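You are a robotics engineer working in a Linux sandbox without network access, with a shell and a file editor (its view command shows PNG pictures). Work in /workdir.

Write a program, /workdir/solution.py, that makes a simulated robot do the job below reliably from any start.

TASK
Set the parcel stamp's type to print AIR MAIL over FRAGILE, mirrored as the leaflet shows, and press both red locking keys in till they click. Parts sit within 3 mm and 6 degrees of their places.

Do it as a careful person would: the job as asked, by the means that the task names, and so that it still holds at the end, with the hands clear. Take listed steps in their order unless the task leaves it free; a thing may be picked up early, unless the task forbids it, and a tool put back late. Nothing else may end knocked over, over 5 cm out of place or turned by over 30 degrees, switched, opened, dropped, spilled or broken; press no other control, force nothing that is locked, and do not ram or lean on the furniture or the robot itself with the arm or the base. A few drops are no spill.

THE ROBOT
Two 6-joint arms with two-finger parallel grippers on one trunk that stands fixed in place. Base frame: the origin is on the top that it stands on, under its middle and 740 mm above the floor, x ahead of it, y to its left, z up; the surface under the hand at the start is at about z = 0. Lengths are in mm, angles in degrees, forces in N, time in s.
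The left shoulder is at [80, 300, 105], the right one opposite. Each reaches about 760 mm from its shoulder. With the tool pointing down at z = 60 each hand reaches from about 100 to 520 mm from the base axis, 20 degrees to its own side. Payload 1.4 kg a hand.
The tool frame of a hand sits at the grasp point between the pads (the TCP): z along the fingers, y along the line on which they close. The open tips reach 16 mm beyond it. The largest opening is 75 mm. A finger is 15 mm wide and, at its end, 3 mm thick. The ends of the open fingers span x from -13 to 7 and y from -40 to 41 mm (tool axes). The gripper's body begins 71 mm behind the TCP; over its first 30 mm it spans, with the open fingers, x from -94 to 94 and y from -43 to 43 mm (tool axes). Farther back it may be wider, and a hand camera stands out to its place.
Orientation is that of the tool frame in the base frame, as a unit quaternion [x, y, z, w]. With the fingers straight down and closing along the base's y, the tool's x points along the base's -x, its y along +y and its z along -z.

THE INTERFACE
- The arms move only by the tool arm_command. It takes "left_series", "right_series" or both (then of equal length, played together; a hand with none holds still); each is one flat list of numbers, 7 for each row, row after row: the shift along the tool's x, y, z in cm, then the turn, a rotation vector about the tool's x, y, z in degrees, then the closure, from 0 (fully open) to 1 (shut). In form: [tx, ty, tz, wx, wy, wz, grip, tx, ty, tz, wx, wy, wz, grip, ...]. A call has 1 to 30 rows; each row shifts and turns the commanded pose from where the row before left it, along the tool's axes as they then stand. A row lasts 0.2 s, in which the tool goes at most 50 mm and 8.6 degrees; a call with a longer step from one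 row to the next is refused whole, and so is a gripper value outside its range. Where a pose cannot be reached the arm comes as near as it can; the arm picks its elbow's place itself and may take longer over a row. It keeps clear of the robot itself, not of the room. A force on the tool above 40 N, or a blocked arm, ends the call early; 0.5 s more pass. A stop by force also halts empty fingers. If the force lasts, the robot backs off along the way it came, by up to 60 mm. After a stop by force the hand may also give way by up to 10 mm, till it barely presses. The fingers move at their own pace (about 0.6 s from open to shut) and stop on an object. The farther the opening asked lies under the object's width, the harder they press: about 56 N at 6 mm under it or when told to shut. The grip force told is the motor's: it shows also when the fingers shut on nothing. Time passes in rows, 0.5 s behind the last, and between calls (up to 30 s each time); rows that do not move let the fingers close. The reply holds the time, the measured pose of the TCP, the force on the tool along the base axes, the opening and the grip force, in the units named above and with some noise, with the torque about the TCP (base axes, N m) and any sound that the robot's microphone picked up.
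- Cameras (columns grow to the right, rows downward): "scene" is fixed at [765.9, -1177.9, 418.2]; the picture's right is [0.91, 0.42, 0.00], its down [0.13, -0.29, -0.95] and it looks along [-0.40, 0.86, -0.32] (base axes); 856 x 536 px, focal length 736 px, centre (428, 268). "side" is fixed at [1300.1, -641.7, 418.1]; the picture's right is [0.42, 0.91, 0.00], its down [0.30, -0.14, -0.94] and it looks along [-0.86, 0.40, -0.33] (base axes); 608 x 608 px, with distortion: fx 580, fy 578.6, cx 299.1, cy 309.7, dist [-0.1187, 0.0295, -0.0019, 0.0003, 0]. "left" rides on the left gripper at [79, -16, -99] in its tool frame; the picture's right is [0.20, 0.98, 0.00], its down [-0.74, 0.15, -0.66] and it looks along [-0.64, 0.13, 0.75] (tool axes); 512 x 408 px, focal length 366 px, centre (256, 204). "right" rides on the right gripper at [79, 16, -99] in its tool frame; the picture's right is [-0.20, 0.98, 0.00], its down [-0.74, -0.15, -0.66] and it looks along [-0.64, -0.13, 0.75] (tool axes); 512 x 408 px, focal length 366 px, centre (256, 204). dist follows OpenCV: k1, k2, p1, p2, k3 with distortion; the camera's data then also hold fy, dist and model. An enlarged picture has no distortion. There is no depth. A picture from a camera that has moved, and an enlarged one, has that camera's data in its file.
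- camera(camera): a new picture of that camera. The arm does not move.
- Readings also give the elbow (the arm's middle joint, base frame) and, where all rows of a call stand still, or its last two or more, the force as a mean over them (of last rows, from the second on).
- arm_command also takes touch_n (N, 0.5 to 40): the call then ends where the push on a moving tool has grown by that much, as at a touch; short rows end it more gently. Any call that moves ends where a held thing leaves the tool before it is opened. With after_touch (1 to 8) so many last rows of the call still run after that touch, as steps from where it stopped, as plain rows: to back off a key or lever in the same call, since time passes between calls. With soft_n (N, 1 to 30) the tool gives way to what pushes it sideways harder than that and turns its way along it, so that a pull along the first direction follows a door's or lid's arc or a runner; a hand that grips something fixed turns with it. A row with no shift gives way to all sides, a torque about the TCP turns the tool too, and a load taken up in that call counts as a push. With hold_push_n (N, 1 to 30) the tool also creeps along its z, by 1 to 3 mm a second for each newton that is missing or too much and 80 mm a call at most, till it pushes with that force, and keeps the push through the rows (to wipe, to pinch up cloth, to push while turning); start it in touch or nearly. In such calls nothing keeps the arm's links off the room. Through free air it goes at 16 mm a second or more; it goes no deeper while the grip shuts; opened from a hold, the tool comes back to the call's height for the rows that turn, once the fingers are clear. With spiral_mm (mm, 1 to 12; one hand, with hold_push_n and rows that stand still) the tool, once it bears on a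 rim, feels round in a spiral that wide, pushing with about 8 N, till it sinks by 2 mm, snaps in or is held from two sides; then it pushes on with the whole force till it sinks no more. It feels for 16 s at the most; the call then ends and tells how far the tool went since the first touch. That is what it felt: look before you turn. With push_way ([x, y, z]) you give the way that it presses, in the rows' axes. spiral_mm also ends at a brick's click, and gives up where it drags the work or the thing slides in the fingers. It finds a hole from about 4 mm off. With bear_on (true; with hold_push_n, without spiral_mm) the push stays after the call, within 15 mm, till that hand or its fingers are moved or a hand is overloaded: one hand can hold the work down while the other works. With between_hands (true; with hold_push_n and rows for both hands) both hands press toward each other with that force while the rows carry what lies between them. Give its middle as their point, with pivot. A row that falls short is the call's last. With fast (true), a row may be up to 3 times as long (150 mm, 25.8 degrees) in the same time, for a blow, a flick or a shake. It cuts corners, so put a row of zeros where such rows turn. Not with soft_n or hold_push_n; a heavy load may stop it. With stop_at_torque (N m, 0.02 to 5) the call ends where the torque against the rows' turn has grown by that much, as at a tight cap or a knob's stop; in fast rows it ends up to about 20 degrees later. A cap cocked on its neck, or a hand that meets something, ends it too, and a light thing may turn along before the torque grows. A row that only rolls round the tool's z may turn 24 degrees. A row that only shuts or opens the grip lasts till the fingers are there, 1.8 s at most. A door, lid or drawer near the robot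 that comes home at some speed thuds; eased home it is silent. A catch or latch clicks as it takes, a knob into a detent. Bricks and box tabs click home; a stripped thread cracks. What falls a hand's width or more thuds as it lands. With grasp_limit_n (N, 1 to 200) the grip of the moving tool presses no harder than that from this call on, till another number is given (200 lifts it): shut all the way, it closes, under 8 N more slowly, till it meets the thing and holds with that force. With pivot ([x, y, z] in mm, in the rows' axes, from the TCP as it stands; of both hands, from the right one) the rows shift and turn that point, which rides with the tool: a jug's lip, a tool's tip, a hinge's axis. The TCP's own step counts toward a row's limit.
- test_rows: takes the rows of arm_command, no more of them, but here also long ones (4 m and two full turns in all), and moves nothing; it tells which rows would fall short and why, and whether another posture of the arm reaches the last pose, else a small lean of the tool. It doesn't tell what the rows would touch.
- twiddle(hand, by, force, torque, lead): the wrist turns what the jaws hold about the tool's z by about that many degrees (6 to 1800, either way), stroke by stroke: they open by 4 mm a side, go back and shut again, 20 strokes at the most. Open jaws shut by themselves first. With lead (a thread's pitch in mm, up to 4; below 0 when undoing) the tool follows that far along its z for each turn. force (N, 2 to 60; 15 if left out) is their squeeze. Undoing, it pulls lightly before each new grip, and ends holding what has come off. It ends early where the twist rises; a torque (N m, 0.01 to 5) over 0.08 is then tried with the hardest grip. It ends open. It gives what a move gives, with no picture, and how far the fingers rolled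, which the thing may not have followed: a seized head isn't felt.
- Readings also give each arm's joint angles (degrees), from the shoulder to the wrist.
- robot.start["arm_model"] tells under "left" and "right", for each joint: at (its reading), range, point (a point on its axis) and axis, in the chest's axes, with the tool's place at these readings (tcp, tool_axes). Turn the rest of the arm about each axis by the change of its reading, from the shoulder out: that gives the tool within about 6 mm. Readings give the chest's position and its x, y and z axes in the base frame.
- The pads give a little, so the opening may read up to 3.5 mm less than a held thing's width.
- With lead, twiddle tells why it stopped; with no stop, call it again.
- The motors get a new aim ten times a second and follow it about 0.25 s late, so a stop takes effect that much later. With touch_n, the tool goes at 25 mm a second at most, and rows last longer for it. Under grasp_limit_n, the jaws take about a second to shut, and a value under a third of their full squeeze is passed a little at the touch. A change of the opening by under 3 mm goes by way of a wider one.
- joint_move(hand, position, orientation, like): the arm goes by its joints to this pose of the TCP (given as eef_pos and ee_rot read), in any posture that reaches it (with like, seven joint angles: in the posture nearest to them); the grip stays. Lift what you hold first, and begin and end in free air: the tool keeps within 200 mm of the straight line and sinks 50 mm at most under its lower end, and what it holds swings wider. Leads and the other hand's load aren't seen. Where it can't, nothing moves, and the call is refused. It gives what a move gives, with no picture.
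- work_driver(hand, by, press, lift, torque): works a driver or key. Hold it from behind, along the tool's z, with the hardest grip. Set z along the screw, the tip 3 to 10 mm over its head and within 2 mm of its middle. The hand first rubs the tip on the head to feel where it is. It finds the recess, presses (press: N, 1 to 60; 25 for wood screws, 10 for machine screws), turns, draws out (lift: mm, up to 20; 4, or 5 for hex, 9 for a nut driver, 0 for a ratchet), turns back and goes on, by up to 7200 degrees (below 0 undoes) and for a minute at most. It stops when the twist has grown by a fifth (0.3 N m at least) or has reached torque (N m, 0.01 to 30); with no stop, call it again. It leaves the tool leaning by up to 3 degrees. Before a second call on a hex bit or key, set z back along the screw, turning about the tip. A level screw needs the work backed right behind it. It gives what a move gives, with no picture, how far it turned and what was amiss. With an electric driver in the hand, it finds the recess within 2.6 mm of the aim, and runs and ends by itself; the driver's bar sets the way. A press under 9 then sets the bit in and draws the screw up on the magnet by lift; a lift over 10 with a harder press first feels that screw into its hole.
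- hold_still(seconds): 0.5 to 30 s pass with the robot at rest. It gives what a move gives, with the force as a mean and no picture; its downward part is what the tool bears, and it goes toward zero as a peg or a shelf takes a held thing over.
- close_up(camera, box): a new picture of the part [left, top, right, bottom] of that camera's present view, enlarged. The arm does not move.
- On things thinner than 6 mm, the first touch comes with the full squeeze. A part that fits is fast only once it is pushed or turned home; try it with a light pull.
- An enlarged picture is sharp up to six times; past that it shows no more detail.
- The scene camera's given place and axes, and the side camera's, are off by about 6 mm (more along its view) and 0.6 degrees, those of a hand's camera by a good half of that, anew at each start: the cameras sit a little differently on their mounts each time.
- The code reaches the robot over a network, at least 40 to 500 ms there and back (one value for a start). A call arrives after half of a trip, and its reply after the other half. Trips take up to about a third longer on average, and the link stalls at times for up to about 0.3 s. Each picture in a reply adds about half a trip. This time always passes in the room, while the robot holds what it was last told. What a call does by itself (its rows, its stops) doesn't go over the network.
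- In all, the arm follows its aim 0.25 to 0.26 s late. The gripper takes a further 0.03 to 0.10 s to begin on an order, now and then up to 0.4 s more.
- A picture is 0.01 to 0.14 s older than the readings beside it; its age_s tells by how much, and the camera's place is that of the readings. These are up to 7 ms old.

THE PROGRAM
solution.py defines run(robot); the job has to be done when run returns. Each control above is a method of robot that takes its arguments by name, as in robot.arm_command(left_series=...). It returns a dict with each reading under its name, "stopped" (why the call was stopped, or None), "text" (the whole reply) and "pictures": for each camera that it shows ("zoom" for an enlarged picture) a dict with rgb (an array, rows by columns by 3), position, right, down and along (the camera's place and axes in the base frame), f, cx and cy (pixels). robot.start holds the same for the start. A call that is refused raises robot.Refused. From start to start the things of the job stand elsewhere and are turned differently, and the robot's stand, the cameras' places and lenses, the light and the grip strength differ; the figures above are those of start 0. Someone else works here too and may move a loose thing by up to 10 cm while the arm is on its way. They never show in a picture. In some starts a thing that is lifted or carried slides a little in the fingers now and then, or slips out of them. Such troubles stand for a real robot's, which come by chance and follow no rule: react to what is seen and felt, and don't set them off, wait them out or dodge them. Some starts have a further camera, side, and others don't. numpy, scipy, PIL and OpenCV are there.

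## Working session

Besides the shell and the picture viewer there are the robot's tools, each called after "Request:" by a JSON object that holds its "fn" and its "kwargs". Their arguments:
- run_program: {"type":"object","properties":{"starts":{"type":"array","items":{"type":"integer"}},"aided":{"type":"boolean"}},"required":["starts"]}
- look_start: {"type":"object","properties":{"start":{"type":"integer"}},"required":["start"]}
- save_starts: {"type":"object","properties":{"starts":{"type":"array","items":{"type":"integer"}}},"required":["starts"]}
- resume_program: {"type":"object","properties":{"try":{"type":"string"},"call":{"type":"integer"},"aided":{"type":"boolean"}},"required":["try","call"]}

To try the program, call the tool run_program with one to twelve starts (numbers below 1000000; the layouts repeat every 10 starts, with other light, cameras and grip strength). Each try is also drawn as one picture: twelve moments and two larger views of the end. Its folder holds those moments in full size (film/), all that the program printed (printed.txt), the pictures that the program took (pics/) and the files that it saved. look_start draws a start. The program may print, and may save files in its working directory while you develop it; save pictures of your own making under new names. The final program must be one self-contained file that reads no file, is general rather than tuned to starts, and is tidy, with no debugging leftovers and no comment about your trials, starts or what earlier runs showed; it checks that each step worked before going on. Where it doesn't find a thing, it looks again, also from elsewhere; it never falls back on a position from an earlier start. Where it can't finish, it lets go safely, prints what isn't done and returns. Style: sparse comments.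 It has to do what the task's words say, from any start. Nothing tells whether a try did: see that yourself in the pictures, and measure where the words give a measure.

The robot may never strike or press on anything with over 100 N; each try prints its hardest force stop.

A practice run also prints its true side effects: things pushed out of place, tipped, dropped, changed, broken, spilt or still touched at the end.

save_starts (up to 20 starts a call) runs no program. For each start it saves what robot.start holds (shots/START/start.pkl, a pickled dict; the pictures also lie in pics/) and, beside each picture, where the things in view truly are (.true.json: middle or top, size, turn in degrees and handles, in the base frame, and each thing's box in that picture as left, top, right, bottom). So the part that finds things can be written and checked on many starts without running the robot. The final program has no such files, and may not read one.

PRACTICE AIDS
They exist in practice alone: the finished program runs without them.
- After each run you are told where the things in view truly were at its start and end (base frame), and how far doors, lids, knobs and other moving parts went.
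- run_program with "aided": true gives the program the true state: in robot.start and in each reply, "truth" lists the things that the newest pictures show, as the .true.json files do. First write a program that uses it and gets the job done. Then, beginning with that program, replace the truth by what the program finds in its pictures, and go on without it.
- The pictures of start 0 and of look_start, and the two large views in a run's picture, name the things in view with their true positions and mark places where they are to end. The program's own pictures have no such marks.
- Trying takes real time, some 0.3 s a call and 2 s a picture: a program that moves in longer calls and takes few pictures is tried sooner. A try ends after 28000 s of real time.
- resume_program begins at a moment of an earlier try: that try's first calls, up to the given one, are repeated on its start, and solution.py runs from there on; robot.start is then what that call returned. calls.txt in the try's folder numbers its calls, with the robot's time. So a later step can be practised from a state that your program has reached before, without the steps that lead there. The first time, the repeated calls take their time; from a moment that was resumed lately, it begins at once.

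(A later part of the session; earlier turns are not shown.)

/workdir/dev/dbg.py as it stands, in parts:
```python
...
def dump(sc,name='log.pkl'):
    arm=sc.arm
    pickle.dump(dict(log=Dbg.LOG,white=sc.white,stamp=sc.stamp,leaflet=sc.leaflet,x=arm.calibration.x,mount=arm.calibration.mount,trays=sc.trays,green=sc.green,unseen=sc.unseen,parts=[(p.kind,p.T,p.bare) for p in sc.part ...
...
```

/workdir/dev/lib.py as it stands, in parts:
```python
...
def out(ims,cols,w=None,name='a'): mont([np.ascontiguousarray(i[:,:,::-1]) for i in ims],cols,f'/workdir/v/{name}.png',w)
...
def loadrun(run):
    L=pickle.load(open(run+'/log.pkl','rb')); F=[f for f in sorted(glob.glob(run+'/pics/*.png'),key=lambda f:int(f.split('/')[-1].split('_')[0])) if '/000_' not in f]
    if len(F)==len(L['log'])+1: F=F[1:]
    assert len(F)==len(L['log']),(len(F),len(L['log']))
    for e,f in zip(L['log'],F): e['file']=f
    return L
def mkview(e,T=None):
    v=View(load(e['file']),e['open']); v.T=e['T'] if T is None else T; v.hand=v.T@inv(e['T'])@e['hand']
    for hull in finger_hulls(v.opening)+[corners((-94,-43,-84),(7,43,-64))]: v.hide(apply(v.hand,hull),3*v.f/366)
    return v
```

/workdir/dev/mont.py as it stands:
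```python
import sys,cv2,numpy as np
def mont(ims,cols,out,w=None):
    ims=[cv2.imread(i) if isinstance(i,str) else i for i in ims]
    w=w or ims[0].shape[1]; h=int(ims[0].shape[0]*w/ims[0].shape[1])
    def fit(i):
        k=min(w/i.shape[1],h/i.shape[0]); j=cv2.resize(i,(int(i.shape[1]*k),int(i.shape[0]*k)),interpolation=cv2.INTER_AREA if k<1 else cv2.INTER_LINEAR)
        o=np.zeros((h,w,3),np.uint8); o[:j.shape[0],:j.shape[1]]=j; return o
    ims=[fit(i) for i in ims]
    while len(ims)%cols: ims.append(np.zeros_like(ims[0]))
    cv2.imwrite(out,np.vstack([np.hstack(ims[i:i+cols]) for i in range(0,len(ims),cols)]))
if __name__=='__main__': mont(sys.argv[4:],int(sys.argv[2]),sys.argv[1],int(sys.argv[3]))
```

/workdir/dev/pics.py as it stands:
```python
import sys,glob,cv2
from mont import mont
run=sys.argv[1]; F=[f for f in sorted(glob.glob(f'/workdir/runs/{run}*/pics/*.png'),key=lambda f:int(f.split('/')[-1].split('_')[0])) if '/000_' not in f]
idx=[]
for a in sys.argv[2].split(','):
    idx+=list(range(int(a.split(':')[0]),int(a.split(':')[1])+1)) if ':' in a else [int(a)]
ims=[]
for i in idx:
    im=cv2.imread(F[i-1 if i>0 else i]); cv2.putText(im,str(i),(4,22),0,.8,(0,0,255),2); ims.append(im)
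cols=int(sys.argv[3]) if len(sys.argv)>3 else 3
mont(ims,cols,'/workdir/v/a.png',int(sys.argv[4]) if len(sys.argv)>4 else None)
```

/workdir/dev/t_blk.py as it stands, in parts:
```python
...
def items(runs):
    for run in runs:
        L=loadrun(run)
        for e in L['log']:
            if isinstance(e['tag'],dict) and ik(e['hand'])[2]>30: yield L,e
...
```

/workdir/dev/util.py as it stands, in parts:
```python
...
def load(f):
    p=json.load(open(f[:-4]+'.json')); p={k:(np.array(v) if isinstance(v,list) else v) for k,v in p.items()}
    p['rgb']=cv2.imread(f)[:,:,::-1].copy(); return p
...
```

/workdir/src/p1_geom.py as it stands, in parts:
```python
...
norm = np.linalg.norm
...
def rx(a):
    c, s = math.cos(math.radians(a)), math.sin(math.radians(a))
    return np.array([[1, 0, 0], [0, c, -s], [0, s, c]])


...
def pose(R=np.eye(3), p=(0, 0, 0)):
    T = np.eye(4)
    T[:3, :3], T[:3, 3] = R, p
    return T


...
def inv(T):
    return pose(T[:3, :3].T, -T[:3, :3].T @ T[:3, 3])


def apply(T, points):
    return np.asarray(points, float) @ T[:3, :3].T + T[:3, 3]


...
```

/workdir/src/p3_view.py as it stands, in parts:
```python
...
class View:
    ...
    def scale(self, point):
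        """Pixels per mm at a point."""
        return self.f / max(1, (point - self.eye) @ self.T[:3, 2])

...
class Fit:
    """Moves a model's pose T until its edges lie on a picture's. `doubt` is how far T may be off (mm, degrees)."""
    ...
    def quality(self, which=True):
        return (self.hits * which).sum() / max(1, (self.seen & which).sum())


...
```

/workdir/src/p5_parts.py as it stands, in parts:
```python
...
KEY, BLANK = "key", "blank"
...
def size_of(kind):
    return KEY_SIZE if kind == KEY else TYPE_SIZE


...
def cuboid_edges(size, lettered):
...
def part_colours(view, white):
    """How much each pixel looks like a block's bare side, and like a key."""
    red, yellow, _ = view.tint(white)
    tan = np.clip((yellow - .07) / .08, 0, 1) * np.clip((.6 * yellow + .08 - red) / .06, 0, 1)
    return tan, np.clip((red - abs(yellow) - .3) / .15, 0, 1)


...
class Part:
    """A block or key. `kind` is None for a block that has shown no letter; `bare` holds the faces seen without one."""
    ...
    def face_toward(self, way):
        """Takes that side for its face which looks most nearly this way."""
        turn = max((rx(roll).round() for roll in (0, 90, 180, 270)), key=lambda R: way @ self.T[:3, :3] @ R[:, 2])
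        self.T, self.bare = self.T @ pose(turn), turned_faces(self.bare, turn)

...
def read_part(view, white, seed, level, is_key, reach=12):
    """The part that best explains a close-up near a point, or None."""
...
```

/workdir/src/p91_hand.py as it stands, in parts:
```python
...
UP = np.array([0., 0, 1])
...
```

```bash
cd /workdir; grep -v "^left\|^right\|^chest" runs/026_start0/printed.txt | sed "s/, {'name': 'locking key', 'centre': \[741.*//; s/'name': 'locking key', //; s/'size': \[14.0, 20.0, 20.0\], //" | cut -c1-900 | sed -n 8,60p; cd dev; python3 pics.py 026_start0 10,12,13,14,15,16 3 420
```

```text
[4 c164 3s] reread True key@[576, -311, 10] z+ yaw-1 0.3
[7 c168 6s] plan key final=True p16>16 o36 e1.5
[8 c172 6s] reread True key@[576, -311, 11] z+ yaw179 0.7
[9 c178 6s] check_hold 1.83 19.0 [-1.3 -0.4 18. ] [ 1.  0. 89.]
[10 c182 7s] measure 0.84 [ 385.1 -254.4   76.7] -46.3
[10 c182 7s] check_hold 1.27 19.0 [-1.3 -0.4 18. ] [ 2.  0. 88.]
[10 c186 8s] press [-52.8 -20. ] h 1.95 [-53.8 -21.7] F 6.6
[10 c191 8s] slide -58.3 [-57.2 -20.    2. ]
[11 c192 8s] [{'centre': [331.0, -224.0, 80.0], 'yaw': -45.0, 'tilt': 1, 'foot_top_z': [70.0, 90.0]}
[12 c195 10s] measure 0.86 [ 384.9 -253.5   77.1] -46.39
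[12 c195 10s] standing key [0.  0.2 0. ] [-0. -0. -0.] 0.62
[{'name': 'letter a type block', 'centre': [100.0, -38.0, 12.0], 'size': [16.0, 20.0, 23.0], 'yaw': -82.0, 'tilt': 0, 'foot_top_z': [0.0, 23.0]}, {'name': 'letter a type block', 'centre': [325.0, 181.0, 12.0], 'size': [16.0, 20.0, 23.0], 'yaw': 74.0, 'tilt': 0, 'foot_top_z': [0.0, 23.0]}, {'name': 'letter i type block', 'centre': [236.0, -297.0, 12.0], 'size': [16.0, 20.0, 23.0], 'yaw': 5.0, 'tilt': 0, 'foot_top_z': [0.0, 23.0]}, {'name': 'letter i type block', 'centre': [384.0, -64.0, 12.0], 'size': [16.0, 20.0, 23.0], 'yaw': 125.0, 'tilt': 0, 'foot_top_z': [0.0, 23.0]}, {'name': 'letter i type block', 'centre': [363.0, -385.0, 12.0], 'size': [16.0, 20.0, 23.0], 'yaw': 8.0, 'tilt': 0, 'foot_top_z': [0.0, 23.0]}, {'name': 'letter r type block', 'centre': [736.0, -264.0, 12.0], 'size': [16.0, 20.0, 23.0], 'yaw': -28.0, 'tilt': 0, 'foot_top_z': [0.0, 23.0]}, {'name': 'letter r type block',
[13 c197 11s] measure 0.8 [ 385.  -255.4   76.9] -46.69
[13 c200 11s] None [-57.3 -19.9  17.6] 17.9 [ 0.  1. -1.] 0
[14 c201 11s] [{'centre': [331.0, -224.0, 79.0], 'yaw': -45.0, 'tilt': 0, 'foot_top_z': [69.0, 89.0]}
[14 c202 11s] None [-57.8 -20.7  16.3] 15.4 [6. 2. 2.] 0
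[14 c203 11s] None [-57.8 -20.9  14.5] 12.9 [2. 0. 1.] 0
[14 c204 11s] TEXT heard: snap
[14 c204 11s] None [-57.8 -20.7  12.3] 10.4 [3. 1. 5.] 0
[14 c205 11s] None [-57.9 -20.6  11.7] 7.9 [ 1.  1. 12.] 0
[14 c206 11s] None [-58.1 -20.7  11.1] 5.4 [ 1. -0. 17.] 0
[14 c207 11s] None [-57.9 -21.   10.7] 2.9 [-3. -1. 20.] 0
[14 c208 11s] None [-58.4 -20.9   8.7] 0.4 [-1. -0. 22.] 0
[14 c209 11s] None [-58.5 -22.1   6.6] -2.1 [-2.  1. 25.] 0
[14 c210 11s] None [-58.4 -22.6   5.8] -4.6 [-2.  0. 29.] 0
[14 c211 11s] None [-58.6 -22.6   5.3] -7.1 [-3. -0. 34.] 0
[14 c212 11s] STOP stopped in row 2 (right hand): the force on the tool passed its limit at 44 N (the readings are from after the stop); the commanded pose is now the measured one
[14 c212 11s] TEXT stopped in row 2 (right hand): the force on the tool passed its limit at 44 N (the readings are from after the stop); the commanded pose is now the me
[14 c212 11s] stopped in row 2 (right hand): the force on the tool passed its limit at 44 N (the readings are from after the stop); the commanded pose is now the measured one [-57.6 -22.1  10.8] 10.85 [-2. -1. 17.] 0
[15 c213 11s] [{'centre': [332.0, -224.0, 78.0], 'yaw': -45.0, 'tilt': 0, 'foot_top_z': [68.0, 88.0]}
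[15 c214 11s] None [-58.  -21.2  12.5] 17.9 [-3. -2.  1.] 0
[16 c216 12s] [{'centre': [332.0, -224.0, 78.0], 'yaw': -45.0, 'tilt': 0, 'foot_top_z': [68.0, 88.0]}
[17 c218 12s] measure 0.73 [ 385.8 -254.2   75.9] -46.5
[17 c221 12s] None [-57.7 -19.5  17.7] 24.61 [ 1. -1. -2.] 0
[18 c222 12s] [{'centre': [332.0, -224.0, 78.0], 'yaw': -45.0, 'tilt': 0, 'foot_top_z': [68.0, 88.0]}
[18 c223 12s] None [-58.5 -20.1  12.9] 15.61 [ 2. -1. 11.] 0
clock: 352.3
stops so far: 1, the hardest at 44 N
[18 c224 12s] None [-57.9 -22.3   6.6] 6.6 [-4. -1. 31.] 0
[19 c225 12s] [{'centre': [332.0, -224.0, 78.0], 'yaw': -45.0, 'tilt': 0, 'foot_top_z': [68.0, 88.0]}
[19 c226 12s] None [-55.4 -17.2  14.9] 24.61 [-2. -2.  1.] 0
[20 c228 12s] [{'centre': [332.0, -224.0, 78.0], 'yaw': -45.0, 'tilt': 0, 'foot_top_z': [68.0, 88.0]}
[20 c228 12s] ALONE False
```

View /workdir/v/a.png

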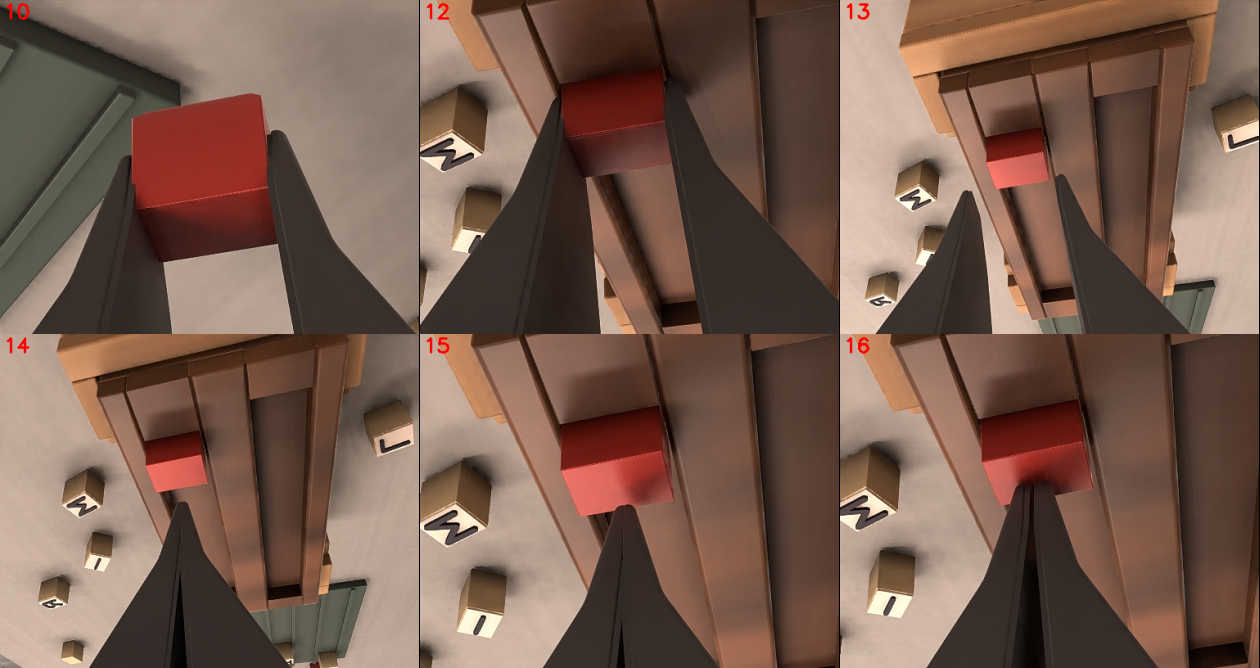

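```bash
cd /workdir; grep -h "heard" runs/*/printed.txt | sort | uniq -c | head; grep -l heard runs/*/printed.txt; cat dev/layouts.pkl | head -c 0; python3 - <<'E'
import pickle,numpy as np
L=pickle.load(open('/workdir/dev/layouts.pkl','rb'))
print(type(L), (list(L)[:3] if hasattr(L,'keys') else L[0]))
for k in sorted(L):
    v=L[k]
    print(k,str(v)[:300])
E
```

```text
      1 [14 c204 11s] TEXT heard: snap
runs/026_start0/printed.txt
<class 'dict'> [0, 1, 2]
0 [{'name': 'letter a type block', 'centre': [100.0, -38.0, 12.0], 'size': [16.0, 20.0, 23.0], 'yaw': -82.0, 'tilt': 0, 'foot_top_z': [0.0, 23.0]}, {'name': 'letter a type block', 'centre': [325.0, 181.0, 12.0], 'size': [16.0, 20.0, 23.0], 'yaw': 74.0, 'tilt': 0, 'foot_top_z': [0.0, 23.0]}, {'name': '
1 [{'name': 'letter a type block', 'centre': [233.0, 146.0, 12.0], 'size': [16.0, 20.0, 23.0], 'yaw': -30.0, 'tilt': 0, 'foot_top_z': [0.0, 23.0]}, {'name': 'letter a type block', 'centre': [373.0, -110.0, 12.0], 'size': [16.0, 20.0, 23.0], 'yaw': 35.0, 'tilt': 0, 'foot_top_z': [0.0, 23.0]}, {'name': 
2 [{'name': 'letter a type block', 'centre': [349.0, 30.0, 12.0], 'size': [16.0, 20.0, 23.0], 'yaw': 157.0, 'tilt': 0, 'foot_top_z': [0.0, 23.0]}, {'name': 'letter a type block', 'centre': [334.0, -106.0, 12.0], 'size': [16.0, 20.0, 23.0], 'yaw': 34.0, 'tilt': 0, 'foot_top_z': [0.0, 23.0]}, {'name': '
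3 [{'name': 'letter a type block', 'centre': [284.0, -174.0, 12.0], 'size': [16.0, 20.0, 23.0], 'yaw': -60.0, 'tilt': 0, 'foot_top_z': [0.0, 23.0]}, {'name': 'letter a type block', 'centre': [352.0, -179.0, 12.0], 'size': [16.0, 20.0, 23.0], 'yaw': -128.0, 'tilt': 0, 'foot_top_z': [0.0, 23.0]}, {'name
4 [{'name': 'letter a type block', 'centre': [498.0, -216.0, 12.0], 'size': [16.0, 20.0, 23.0], 'yaw': -64.0, 'tilt': 0, 'foot_top_z': [0.0, 23.0]}, {'name': 'letter a type block', 'centre': [438.0, -171.0, 12.0], 'size': [16.0, 20.0, 23.0], 'yaw': 53.0, 'tilt': 0, 'foot_top_z': [0.0, 23.0]}, {'name':
5 [{'name': 'letter a type block', 'centre': [346.0, -35.0, 12.0], 'size': [16.0, 20.0, 23.0], 'yaw': 9.0, 'tilt': 0, 'foot_top_z': [0.0, 23.0]}, {'name': 'letter a type block', 'centre': [461.0, -182.0, 12.0], 'size': [16.0, 20.0, 23.0], 'yaw': 28.0, 'tilt': 0, 'foot_top_z': [0.0, 23.0]}, {'name': 'l
6 [{'name': 'letter a type block', 'centre': [474.0, -158.0, 12.0], 'size': [16.0, 20.0, 23.0], 'yaw': 106.0, 'tilt': 0, 'foot_top_z': [0.0, 23.0]}, {'name': 'letter a type block', 'centre': [92.0, 90.0, 12.0], 'size': [16.0, 20.0, 23.0], 'yaw': -106.0, 'tilt': 0, 'foot_top_z': [0.0, 23.0]}, {'name': 
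7 [{'name': 'letter a type block', 'centre': [295.0, -121.0, 12.0], 'size': [16.0, 20.0, 23.0], 'yaw': -149.0, 'tilt': 0, 'foot_top_z': [0.0, 23.0]}, {'name': 'letter a type block', 'centre': [261.0, -380.0, 12.0], 'size': [16.0, 20.0, 23.0], 'yaw': -102.0, 'tilt': 0, 'foot_top_z': [0.0, 23.0]}, {'nam
8 [{'name': 'letter a type block', 'centre': [415.0, -71.0, 12.0], 'size': [16.0, 20.0, 23.0], 'yaw': -22.0, 'tilt': 0, 'foot_top_z': [0.0, 23.0]}, {'name': 'letter a type block', 'centre': [153.0, -152.0, 12.0], 'size': [16.0, 20.0, 23.0], 'yaw': -106.0, 'tilt': 0, 'foot_top_z': [0.0, 23.0]}, {'name'
9 [{'name': 'letter a type block', 'centre': [130.0, -19.0, 12.0], 'size': [16.0, 20.0, 23.0], 'yaw': 118.0, 'tilt': 0, 'foot_top_z': [0.0, 23.0]}, {'name': 'letter a type block', 'centre': [145.0, -104.0, 12.0], 'size': [16.0, 20.0, 23.0], 'yaw': -80.0, 'tilt': 0, 'foot_top_z': [0.0, 23.0]}, {'name':
```

```bash
cd /workdir/runs; for r in 021_start0 023_start0 023_start9 026_start0; do echo $r; stat -c '%y %n' $r/solution.py $r/printed.txt $r/film.png | cut -c12-19,36-; ls $r/pics/*.png | wc -l; stat -c '%y' $(ls $r/pics/*.png | sort -t/ -k3 -n | sed -n '5p;$p') | cut -c12-19; awk '{print $4}' $r/calls.txt | sort | uniq -c | tr '\n' ' '; echo; done; nproc; ls -l --time-style=full-iso 023_start0/ck* | cut -c40-; grep -n "find \|SETBACK" 023_start0/printed.txt | cut -c1-90
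```

```text
021_start0
19:50:09 021_start0/solution.py
20:24:02 021_start0/printed.txt
00:00:00 021_start0/film.png
322
00:00:00
00:00:00
    683 arm_command     124 camera     273 close_up       8 hold_still 
023_start0
20:54:21 023_start0/solution.py
21:07:59 023_start0/printed.txt
00:00:00 023_start0/film.png
174
00:00:00
00:00:00
    321 arm_command      62 camera     108 close_up       3 hold_still     113 test_rows 
023_start9
20:54:17 023_start9/solution.py
21:22:19 023_start9/printed.txt
00:00:00 023_start9/film.png
193
00:00:00
00:00:00
    307 arm_command      72 camera     117 close_up     206 test_rows 
026_start0
21:42:33 026_start0/solution.py
21:44:05 026_start0/printed.txt
00:00:00 026_start0/film.png
21
00:00:00
00:00:00
     93 arm_command      44 camera      41 close_up       2 hold_still      48 test_rows 
2
21 20:58:31.587466819 +0000 023_start0/ck_0153.z
21 20:59:11.175466819 +0000 023_start0/ck_0184.z
21 20:59:46.887466819 +0000 023_start0/ck_0215.z
21 21:00:28.559466819 +0000 023_start0/ck_0248.z
21 21:00:56.211466819 +0000 023_start0/ck_0269.z
21 21:01:41.731466819 +0000 023_start0/ck_0303.z
21 21:02:38.263466819 +0000 023_start0/ck_0340.z
21 21:03:11.827466819 +0000 023_start0/ck_0367.z
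21 21:03:42.575466819 +0000 023_start0/ck_0394.z
21 21:04:10.047466819 +0000 023_start0/ck_0413.z
21 21:04:44.115466819 +0000 023_start0/ck_0443.z
21 21:05:04.251466819 +0000 023_start0/ck_0463.z
21 21:05:35.355466819 +0000 023_start0/ck_0493.z
21 21:07:13.727466819 +0000 023_start0/ck_0567.z
21 21:07:59.283466819 +0000 023_start0/ck_0607.z
2:[65 c153 66s] find A A@[242, -111, 22] z+ yaw-70
6:[68 c159 69s] !! SETBACK the part is not where it was
8:[68 c160 69s] find A A@[101, -33, 11] z+ yaw-83
17:[75 c184 78s] find A A@[219, 85, 10] z+ yaw96
29:[81 c215 82s] find I I@[365, -391, 11] z+ yaw7
41:[87 c248 87s] find R R@[354, -468, 11] z+ yaw147
48:[92 c269 94s] find R R@[353, -470, 11] z+ yaw-123
62:[102 c310 113s] find blank blank@[414, -595, 11] z+ yaw52
74:[108 c340 120s] find M M@[328, -341, 11] z+ yaw154
83:[117 c367 130s] find M M@[338, -395, 11] z+ yaw-117
95:[123 c394 135s] find A A@[246, -111, 21] z+ yaw-70
102:[128 c413 142s] find A A@[122, 13, 11] z+ yaw49
114:[134 c443 147s] find I I@[235, -299, 11] z+ yaw4
121:[139 c463 152s] find I I@[338, -397, 11] z+ yaw3
133:[145 c493 156s] find L L@[458, -198, 11] z+ yaw-32
137:[147 c498 158s] !! SETBACK the part is not where it was
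139:[147 c499 158s] find L L@[616, -236, 11] z+ yaw-51
150:[154 c528 166s] !! SETBACK the stamp is not where it was
153:[155 c535 167s] find L L@[361, -420, 11] z+ yaw-52
168:[163 c567 175s] find key key@[514, -350, 10] z+ yaw-3
```

```bash
cd /workdir/runs; grep "measure\|standing\|slide\|press \|check_hold" 023_start9/printed.txt | cut -c1-110 | head -42; cd ../dev; python3 pics.py 023_start9 $(grep "standing" ../runs/023_start9/printed.txt | sed 's/^\[\([0-9]*\) .*/\1/' | sed -n '1p;4p;7p' | awk '{printf "%s%d,%d", (NR>1?",":""), $1-1, $1}') 3 420
```

```text
[77 c182 87s] check_hold 1.8 14.6 [-0.2  1.1 21.3] [-0. -0. 89.]
[78 c186 87s] check_hold 1.81 14.6 [-0.4  1.  21.7] [-0.  0. 88.]
[82 c204 90s] check_hold 1.75 18.9 [-5.2  0.8 18.1] [-0.  0. 89.]
[83 c208 91s] measure 0.7 [ 264.5 -196.7   76.7] -89.03
[83 c208 91s] check_hold 1.64 18.9 [-5.4  0.6 18.6] [-2.  0. 87.]
[83 c213 91s] press [59.4 20. ] h 0.9 [61.2 19.1] F 6.3
[83 c217 91s] slide 64.39 [64.  19.8  0.3]
[84 c220 92s] measure 0.69 [ 263.3 -195.1   76.1] -88.91
[84 c220 93s] standing A [-0.9  0.2  0. ] [0. 1. 0.] 0.89
[88 c236 96s] check_hold 1.76 19.0 [-4.8  0.4 18.7] [-1. -1. 88.]
[89 c241 98s] measure 0.66 [ 264.6 -196.6   77.6] -88.8
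[89 c241 98s] check_hold 1.63 19.0 [-4.5 -0.1 18.6] [-2.  0. 87.]
[89 c247 98s] press [43.2 20. ] h 1.83 [43.5 19.3] F 1.4
[89 c250 98s] slide 48.17 [48.2 19.6  2.3]
[90 c253 99s] measure 0.7 [ 264.3 -197.6   77.5] -88.74
[90 c253 99s] standing I [-4.3 -0.3  0. ] [0. 1. 0.] 0.82
[95 c270 104s] check_hold 1.77 19.2 [-4.8  0.3 18.1] [-1. -1. 88.]
[96 c274 105s] measure 0.73 [ 264.7 -195.2   76.4] -88.68
[96 c274 106s] check_hold 1.6 19.2 [-4.7  0.2 18.3] [-2. -0. 87.]
[96 c279 106s] press [26.9 20. ] h 1.6 [27.  20.1] F 6.1
[96 c284 106s] slide 31.95 [32.6 20.2  1.3]
[97 c287 107s] measure 0.71 [ 264.9 -195.6   77. ] -88.87
[97 c287 107s] standing R [-1.8 -0.7  0. ] [0. 1. 0.] 0.72
[101 c302 114s] check_hold 1.79 19.2 [-5.1  1.1 17.4] [-0. -0. 89.]
[102 c306 115s] measure 0.7 [ 265.4 -196.5   76.7] -88.72
[102 c306 116s] check_hold 1.6 19.2 [-5.1  1.1 17.8] [-2.  0. 87.]
[102 c310 116s] press [10.7 20. ] h 1.45 [12.  20.1] F 2.9
[102 c313 116s] slide 15.73 [15.3 21.   1.3]
[103 c316 117s] measure 0.68 [ 265.5 -196.7   77.6] -88.66
[103 c316 117s] standing blank [-2.8 -0.1  0. ] [ 0. -0.  0.] 0.71
[109 c337 134s] check_hold 1.52 15.1 [ 1.5  0.7 16.5] [-0. -1. 89.]
[110 c340 135s] check_hold 1.47 15.1 [ 1.7  0.8 16.2] [-1. -0. 88.]
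[114 c358 138s] check_hold 1.76 18.9 [-6.1  0.8 17.9] [-1.  1. 88.]
[115 c362 139s] measure 0.63 [ 266.8 -197.3   78. ] -88.75
[115 c362 140s] check_hold 1.53 18.9 [-6.3  0.8 18.7] [-2.  0. 87.]
[115 c365 140s] press [-5.5 20. ] h 0.75 [-3.6 19.8] F 2.1
[115 c368 140s] slide -0.49 [-0.8 19.9 -0.4]
[116 c371 141s] measure 0.72 [ 264.9 -197.4   77.4] -88.42
[116 c371 141s] standing M [-3.4 -0.8  0. ] [-0.  1.  1.] 0.75
[120 c387 144s] check_hold 1.75 19.0 [-4.1  0.4 17.2] [ 1. -0. 89.]
[121 c392 146s] measure 0.62 [ 266.3 -197.7   77.7] -88.54
[121 c392 146s] check_hold 1.6 19.0 [-4.2  0.5 17.7] [-2.  0. 87.]
```

View /workdir/v/a.png

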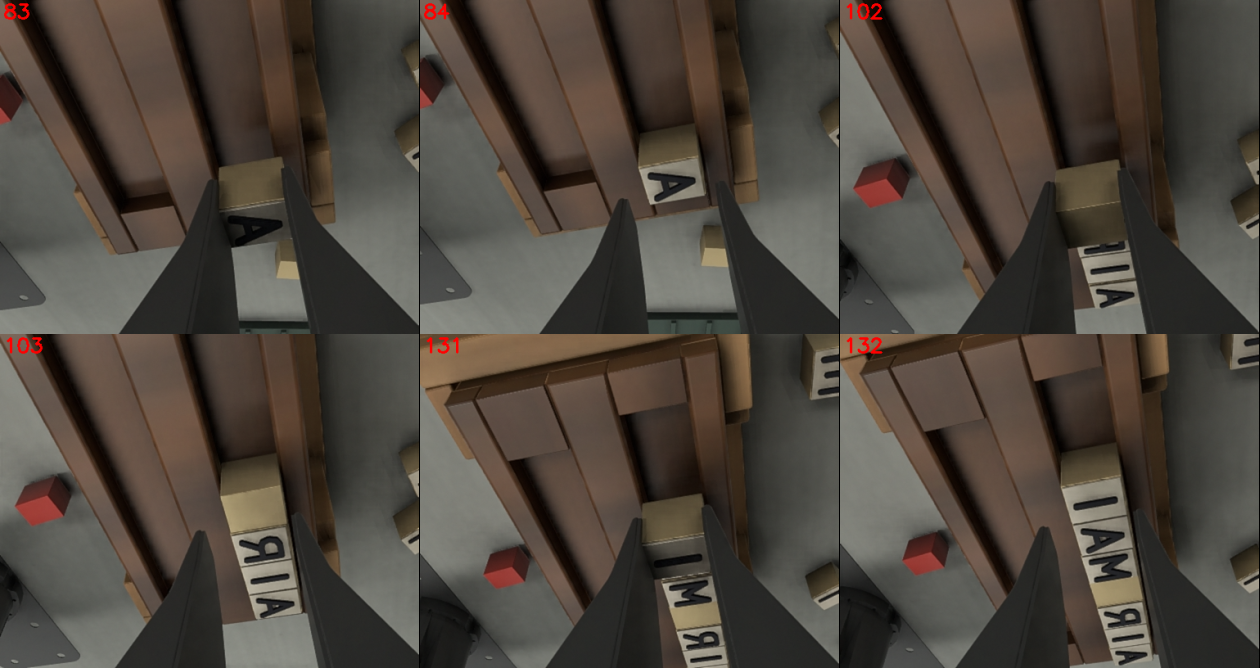

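```bash
cd /workdir/dev; python3 - <<'E'
import pickle,numpy as np
L=pickle.load(open('/workdir/dev/layouts.pkl','rb'))
for k in sorted(L):
    o=[]
    for t in L[k]:
        c=np.array(t['centre']); r=np.hypot(c[0]-60,c[1]+300)
        n=t['name'].replace('letter ','').replace(' type block','')
        if 'stamp' in n: o.insert(0,f"STAMP {c[:2]} yaw{t['yaw']}")
        elif t.get('tilt') or r>600 or r<150 or c[2]>13: o.append(f"{n} {c.astype(int).tolist()} r{r:.0f} yaw{t['yaw']:.0f} tilt{t['tilt']} {t['foot_top_z']}")
    print(k,len(L[k]),'; '.join(o))
E
cat t_foot.py | head -40; cat mock.py | head -50
```

```text
0 17 a [253, -107, 21] r273 yaw-69 tilt11 [8.0, 35.0]; r [736, -264, 12] r677 yaw-28 tilt0 [0.0, 23.0]; f [64, -161, 12] r139 yaw-7 tilt0 [0.0, 23.0]; locking key [741, -504, 10] r711 yaw-115 tilt0 [0.0, 20.0]
1 16 a [190, -348, 12] r139 yaw138 tilt0 [0.0, 23.0]; l [719, -268, 12] r660 yaw-13 tilt0 [0.0, 23.0]
2 16 r [763, -520, 12] r737 yaw51 tilt0 [0.0, 23.0]
3 17 r [662, -556, 12] r654 yaw134 tilt0 [0.0, 23.0]
4 16 i [179, -217, 12] r145 yaw-110 tilt0 [0.0, 23.0]; i [110, -216, 12] r98 yaw-132 tilt0 [0.0, 23.0]; blank [784, -253, 11] r726 yaw-161 tilt0 [0.0, 21.0]; locking key [756, -370, 10] r700 yaw81 tilt0 [0.0, 20.0]
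5 16 blank [747, -307, 11] r687 yaw-46 tilt0 [0.0, 21.0]; m [505, -464, 8] r474 yaw-137 tilt90 [0.0, 16.0]; l [651, -584, 8] r656 yaw102 tilt90 [0.0, 16.0]; g [224, -156, 10] r218 yaw-127 tilt90 [0.0, 20.0]
6 16 a [129, -201, 12] r121 yaw-35 tilt0 [0.0, 23.0]; i [164, 29, 8] r345 yaw-58 tilt90 [0.0, 16.0]; r [578, -371, 21] r523 yaw-3 tilt8 [8.0, 35.0]; l [696, -244, 12] r638 yaw-10 tilt0 [0.0, 23.0]
7 16 e [47, -114, 10] r186 yaw-26 tilt90 [0.0, 20.0]; locking key [622, -608, 10] r641 yaw3 tilt90 [0.0, 20.0]
8 16 f [126, 95, 10] r400 yaw-102 tilt90 [0.0, 20.0]
9 16 i [139, -186, 12] r139 yaw-10 tilt0 [0.0, 23.0]; locking key [274, -552, 19] r331 yaw-27 tilt3 [8.0, 29.0]
from lib import *
from t_blk import items
ims=[]
for L,e in items(sorted(glob.glob('../runs/012_start2?'))):
    t=e['tag']
    if not ('key' in t['name'] or 'blank' in t['name']): continue
    v=mkview(e); key='key' in t['name']; col=part_colours(v,L['white'])[key]
    m=(col>.5).astype(np.uint8); n,lab,st,ce=cv2.connectedComponentsWithStats(m); ce=ce[1:][st[1:,4]>300]; uv=ce[norm(ce-v.project(np.array(t['centre'])),axis=1).argmin()]
    s=v.scale(np.array(t['centre'])); r=int(19*s); c=np.clip(uv,r,[512-r,408-r]).astype(int)
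    im=np.clip((load(e['file'])['rgb']*(1./np.exp(L['white'])))**.7*170,0,255).astype(np.uint8)
    im=cv2.resize(im[c[1]-r:c[1]+r,c[0]-r:c[0]+r],(300,300),interpolation=cv2.INTER_CUBIC); cv2.putText(im,f'{s:.1f}',(4,20),0,.6,(0,0,255),2); ims.append(im)
print(len(ims)); out(ims[:15],5)
import pickle,sys,runpy,numpy as np,copy,os
from scipy.spatial.transform import Rotation as R_
import core0
class Mock:
    class Refused(Exception): pass
    def __init__(s,n=0):
        s.start=pickle.load(open(f'/workdir/shots/{n}/start.pkl','rb')); s.start['truth']=[]
        s.T=core0.pose(R_.from_quat(s.start['right_ee_rot']).as_matrix(),s.start['right_eef_pos']); s.n=0
    def arm_command(s,right_series=None,left_series=None,**k):
        rows=np.array(right_series or left_series).reshape(-1,7); assert len(rows)<=30
        r=dict(s.start); s.n+=1
        if right_series:
          for w in rows:
            assert np.linalg.norm(w[:3])<=5 and (np.linalg.norm(w[3:6])<=8.6 or not w[:5].any()) and 0<=w[6]<=1,w
            s.T=s.T@core0.pose(core0.rot(w[3:6]),w[:3]*10)
            if not core0.ok(s.T,0): print('unreachable',s.T[:3,3].round(),core0.ik(s.T))
          r['right_opening']=75*(1-w[6])
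        r['right_eef_pos']=list(s.T[:3,3]); r['right_ee_rot']=list(R_.from_matrix(s.T[:3,:3]).as_quat()); return r
    def camera(s,camera): return {'pictures':{camera:s.start['pictures'][camera]}}
    def close_up(s,camera,box):
        H,W=s.start['pictures'][camera]['rgb'].shape[:2]; assert 0<=box[0]<box[2]<=W and 0<=box[1]<box[3]<=H,box
        return {'pictures':{'zoom':s.start['pictures'][camera]}}
if __name__=='__main__':
    os.chdir('/tmp'); m=Mock(); runpy.run_path('/workdir/solution.py')['run'](m); print('mock ok',m.n)
```

```bash
cd /workdir/dev; python3 - <<'E'
from lib import *
ims=[]
for run,idx in (('026_start0',(4,8,9,10)),('023_start0',(164,166,167,168))):
    L=loadrun('../runs/'+run)
    for i in idx:
        im=load(L['log'][i-1]['file'])['rgb']; ims.append((255*(im/255)**.7).astype(np.uint8))
out(ims,4,330)
E
```

```text
(no output)
```

View /workdir/v/a.png

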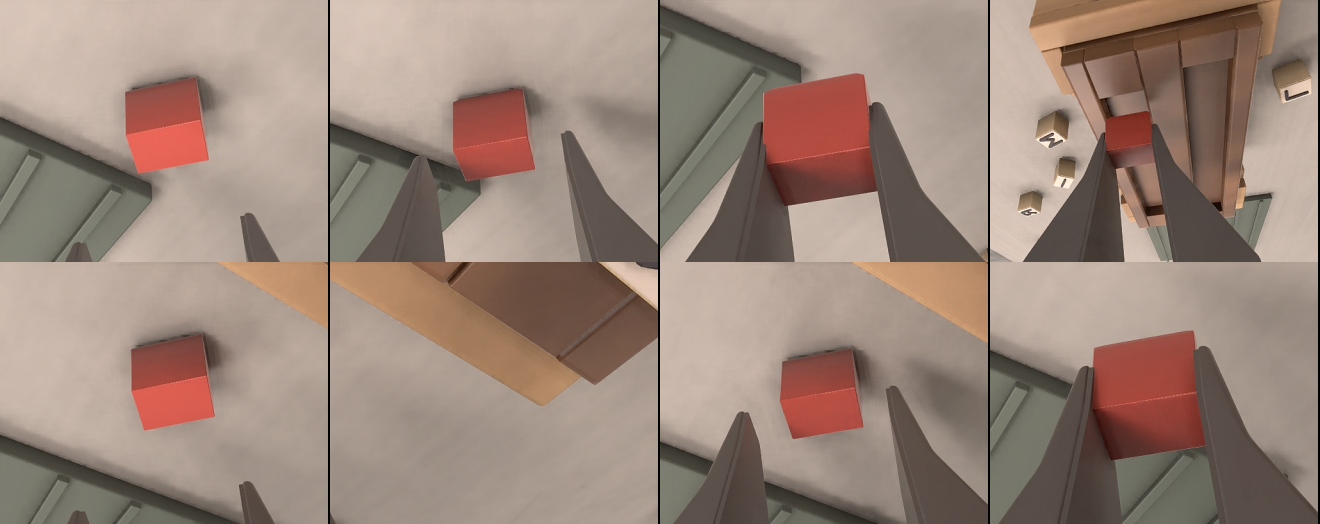

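```bash
cd /workdir/dev; cat > t_foot2.py <<'E'
from lib import *
import re
data=[]
for run in ('021_start0','023_start0','023_start9','026_start0','019_start0','018_start0'):
    try: L=loadrun('../runs/'+run)
    except Exception as e: print(run,e); continue
    for l in open(f'../runs/{run}/printed.txt'):
        m=re.match(r'\[(\d+) .*reread True (key|blank)@\[(-?\d+), (-?\d+), (-?\d+)\]',l)
        if m:
            e=L['log'][int(m[1])-1]; v=mkview(e); p=read_part(v,L['white'],np.array([float(m[i]) for i in (3,4,5)]),0,m[2]=='key')
            if p: data.append((run,e,L['white'],m[2],p.T))
from t_blk import items
for L,e in items(sorted(glob.glob('../runs/012_start2?'))):
    t=e['tag']
    if 'key' in t['name'] or 'blank' in t['name'] or t['tilt']>45:
        v=mkview(e); p=read_part(v,L['white'],np.array(t['centre']),t['foot_top_z'][0],'key' in t['name'],20)
        if p: data.append(('012',e,L['white'],'key' if 'key' in t['name'] else 'blank' if 'blank' in t['name'] else f"lying {p.kind}",p.T))
pickle.dump(data,open('foot.pkl','wb')); print(len(data))
E
OMP_NUM_THREADS=1 python3 t_foot2.py; cat > t_foot3.py <<'E'
from lib import *
for run,e,white,kind,T in pickle.load(open('foot.pkl','rb')):
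    if 'lying' in kind and 'None' not in kind: continue
    v=mkview(e); key=kind=='key'; col=part_colours(v,white)[key]; size=size_of(KEY if key else None); px=v.scale(T[:3,3])
    p=Part(KEY if key else None,T); p.face_toward(UP) if 'lying' not in kind else 0
    q=[]
    for roll in (0,90,180,270):
        f=Fit(v,p.T@pose(rx(roll)),cuboid_edges(size,False),[max(2.5,px*mm) for mm in (2,1.4,1,.7,.5)],1.2,(4,4,4,1,1,3),np.eye(3),max(.7,.15*px),cv2.GaussianBlur(col,(0,0),1.5))
        q.append(f.quality())
    eye=apply(inv(p.T),v.eye)
    print(run[:3],kind,f'{px:.1f}',(eye/norm(eye)).round(1),np.round(q,2),f'{q[0]-max(q[1:]):.2f}')
E
OMP_NUM_THREADS=1 python3 t_foot3.py
```

```text
26
021 blank 5.4 [-0.7  0.1  0.7] [0.61 0.9  0.51 0.91] -0.30
021 blank 5.4 [-0.8  0.1  0.6] [0.58 0.93 0.58 0.92] -0.35
021 key 5.3 [ 0.5 -0.1  0.9] [0.99 0.82 0.99 0.83] -0.00
021 key 5.5 [ 0.6 -0.1  0.8] [0.93 0.83 0.84 0.83] 0.09
023 blank 5.5 [ 0.6 -0.1  0.8] [0.8  0.64 0.88 0.63] -0.09
023 blank 5.3 [ 0.7 -0.1  0.7] [0.87 0.56 0.85 0.51] 0.02
023 key 5.5 [ 0.6 -0.1  0.8] [0.99 0.84 0.91 0.84] 0.08
023 key 5.5 [ 0.6 -0.1  0.8] [0.99 0.83 0.92 0.8 ] 0.06
023 blank 5.5 [ 0.5 -0.   0.8] [0.95 0.7  0.91 0.7 ] 0.04
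023 blank 5.4 [ 0.6 -0.1  0.8] [0.81 0.68 0.84 0.6 ] -0.03
026 key 5.5 [-0.6  0.1  0.8] [0.96 0.79 0.82 0.82] 0.13
026 key 5.4 [ 0.7 -0.1  0.7] [0.99 0.83 0.91 0.79] 0.08
019 key 5.3 [ 0.6 -0.1  0.8] [0.99 0.83 0.92 0.82] 0.07
019 key 5.5 [ 0.7 -0.1  0.7] [0.99 0.82 0.9  0.79] 0.09
018 key 5.3 [ 0.6 -0.1  0.8] [0.99 0.83 0.91 0.83] 0.08
018 key 5.8 [ 0.6 -0.1  0.8] [0.99 0.83 0.92 0.82] 0.07
018 key 5.6 [ 0.7 -0.1  0.7] [0.99 0.83 0.9  0.81] 0.09
012 blank 5.0 [0.7 0.4 0.6] [0.81 0.66 0.68 0.69] 0.11
012 key 5.3 [-0.4  0.4  0.8] [0.82 0.69 0.84 0.72] -0.03
012 key 5.4 [ 0.7 -0.4  0.6] [0.81 0.58 0.72 0.71] 0.09
012 lying None 5.5 [-0.6  0.2  0.7] [0.64 0.67 0.86 0.57] -0.22
012 lying None 5.6 [-0.9  0.4  0.2] [0.62 0.63 0.79 0.62] -0.18
012 blank 5.4 [0.3 0.8 0.5] [0.81 0.8  0.73 0.77] 0.02
012 lying None 5.6 [-0.2  0.9 -0.3] [0.82 0.65 0.62 0.63] 0.17
012 key 5.3 [ 0.6 -0.6  0.5] [0.92 0.55 0.9  0.64] 0.02
012 blank 5.0 [0.1 0.7 0.7] [0.95 0.95 0.93 0.95] -0.01
```

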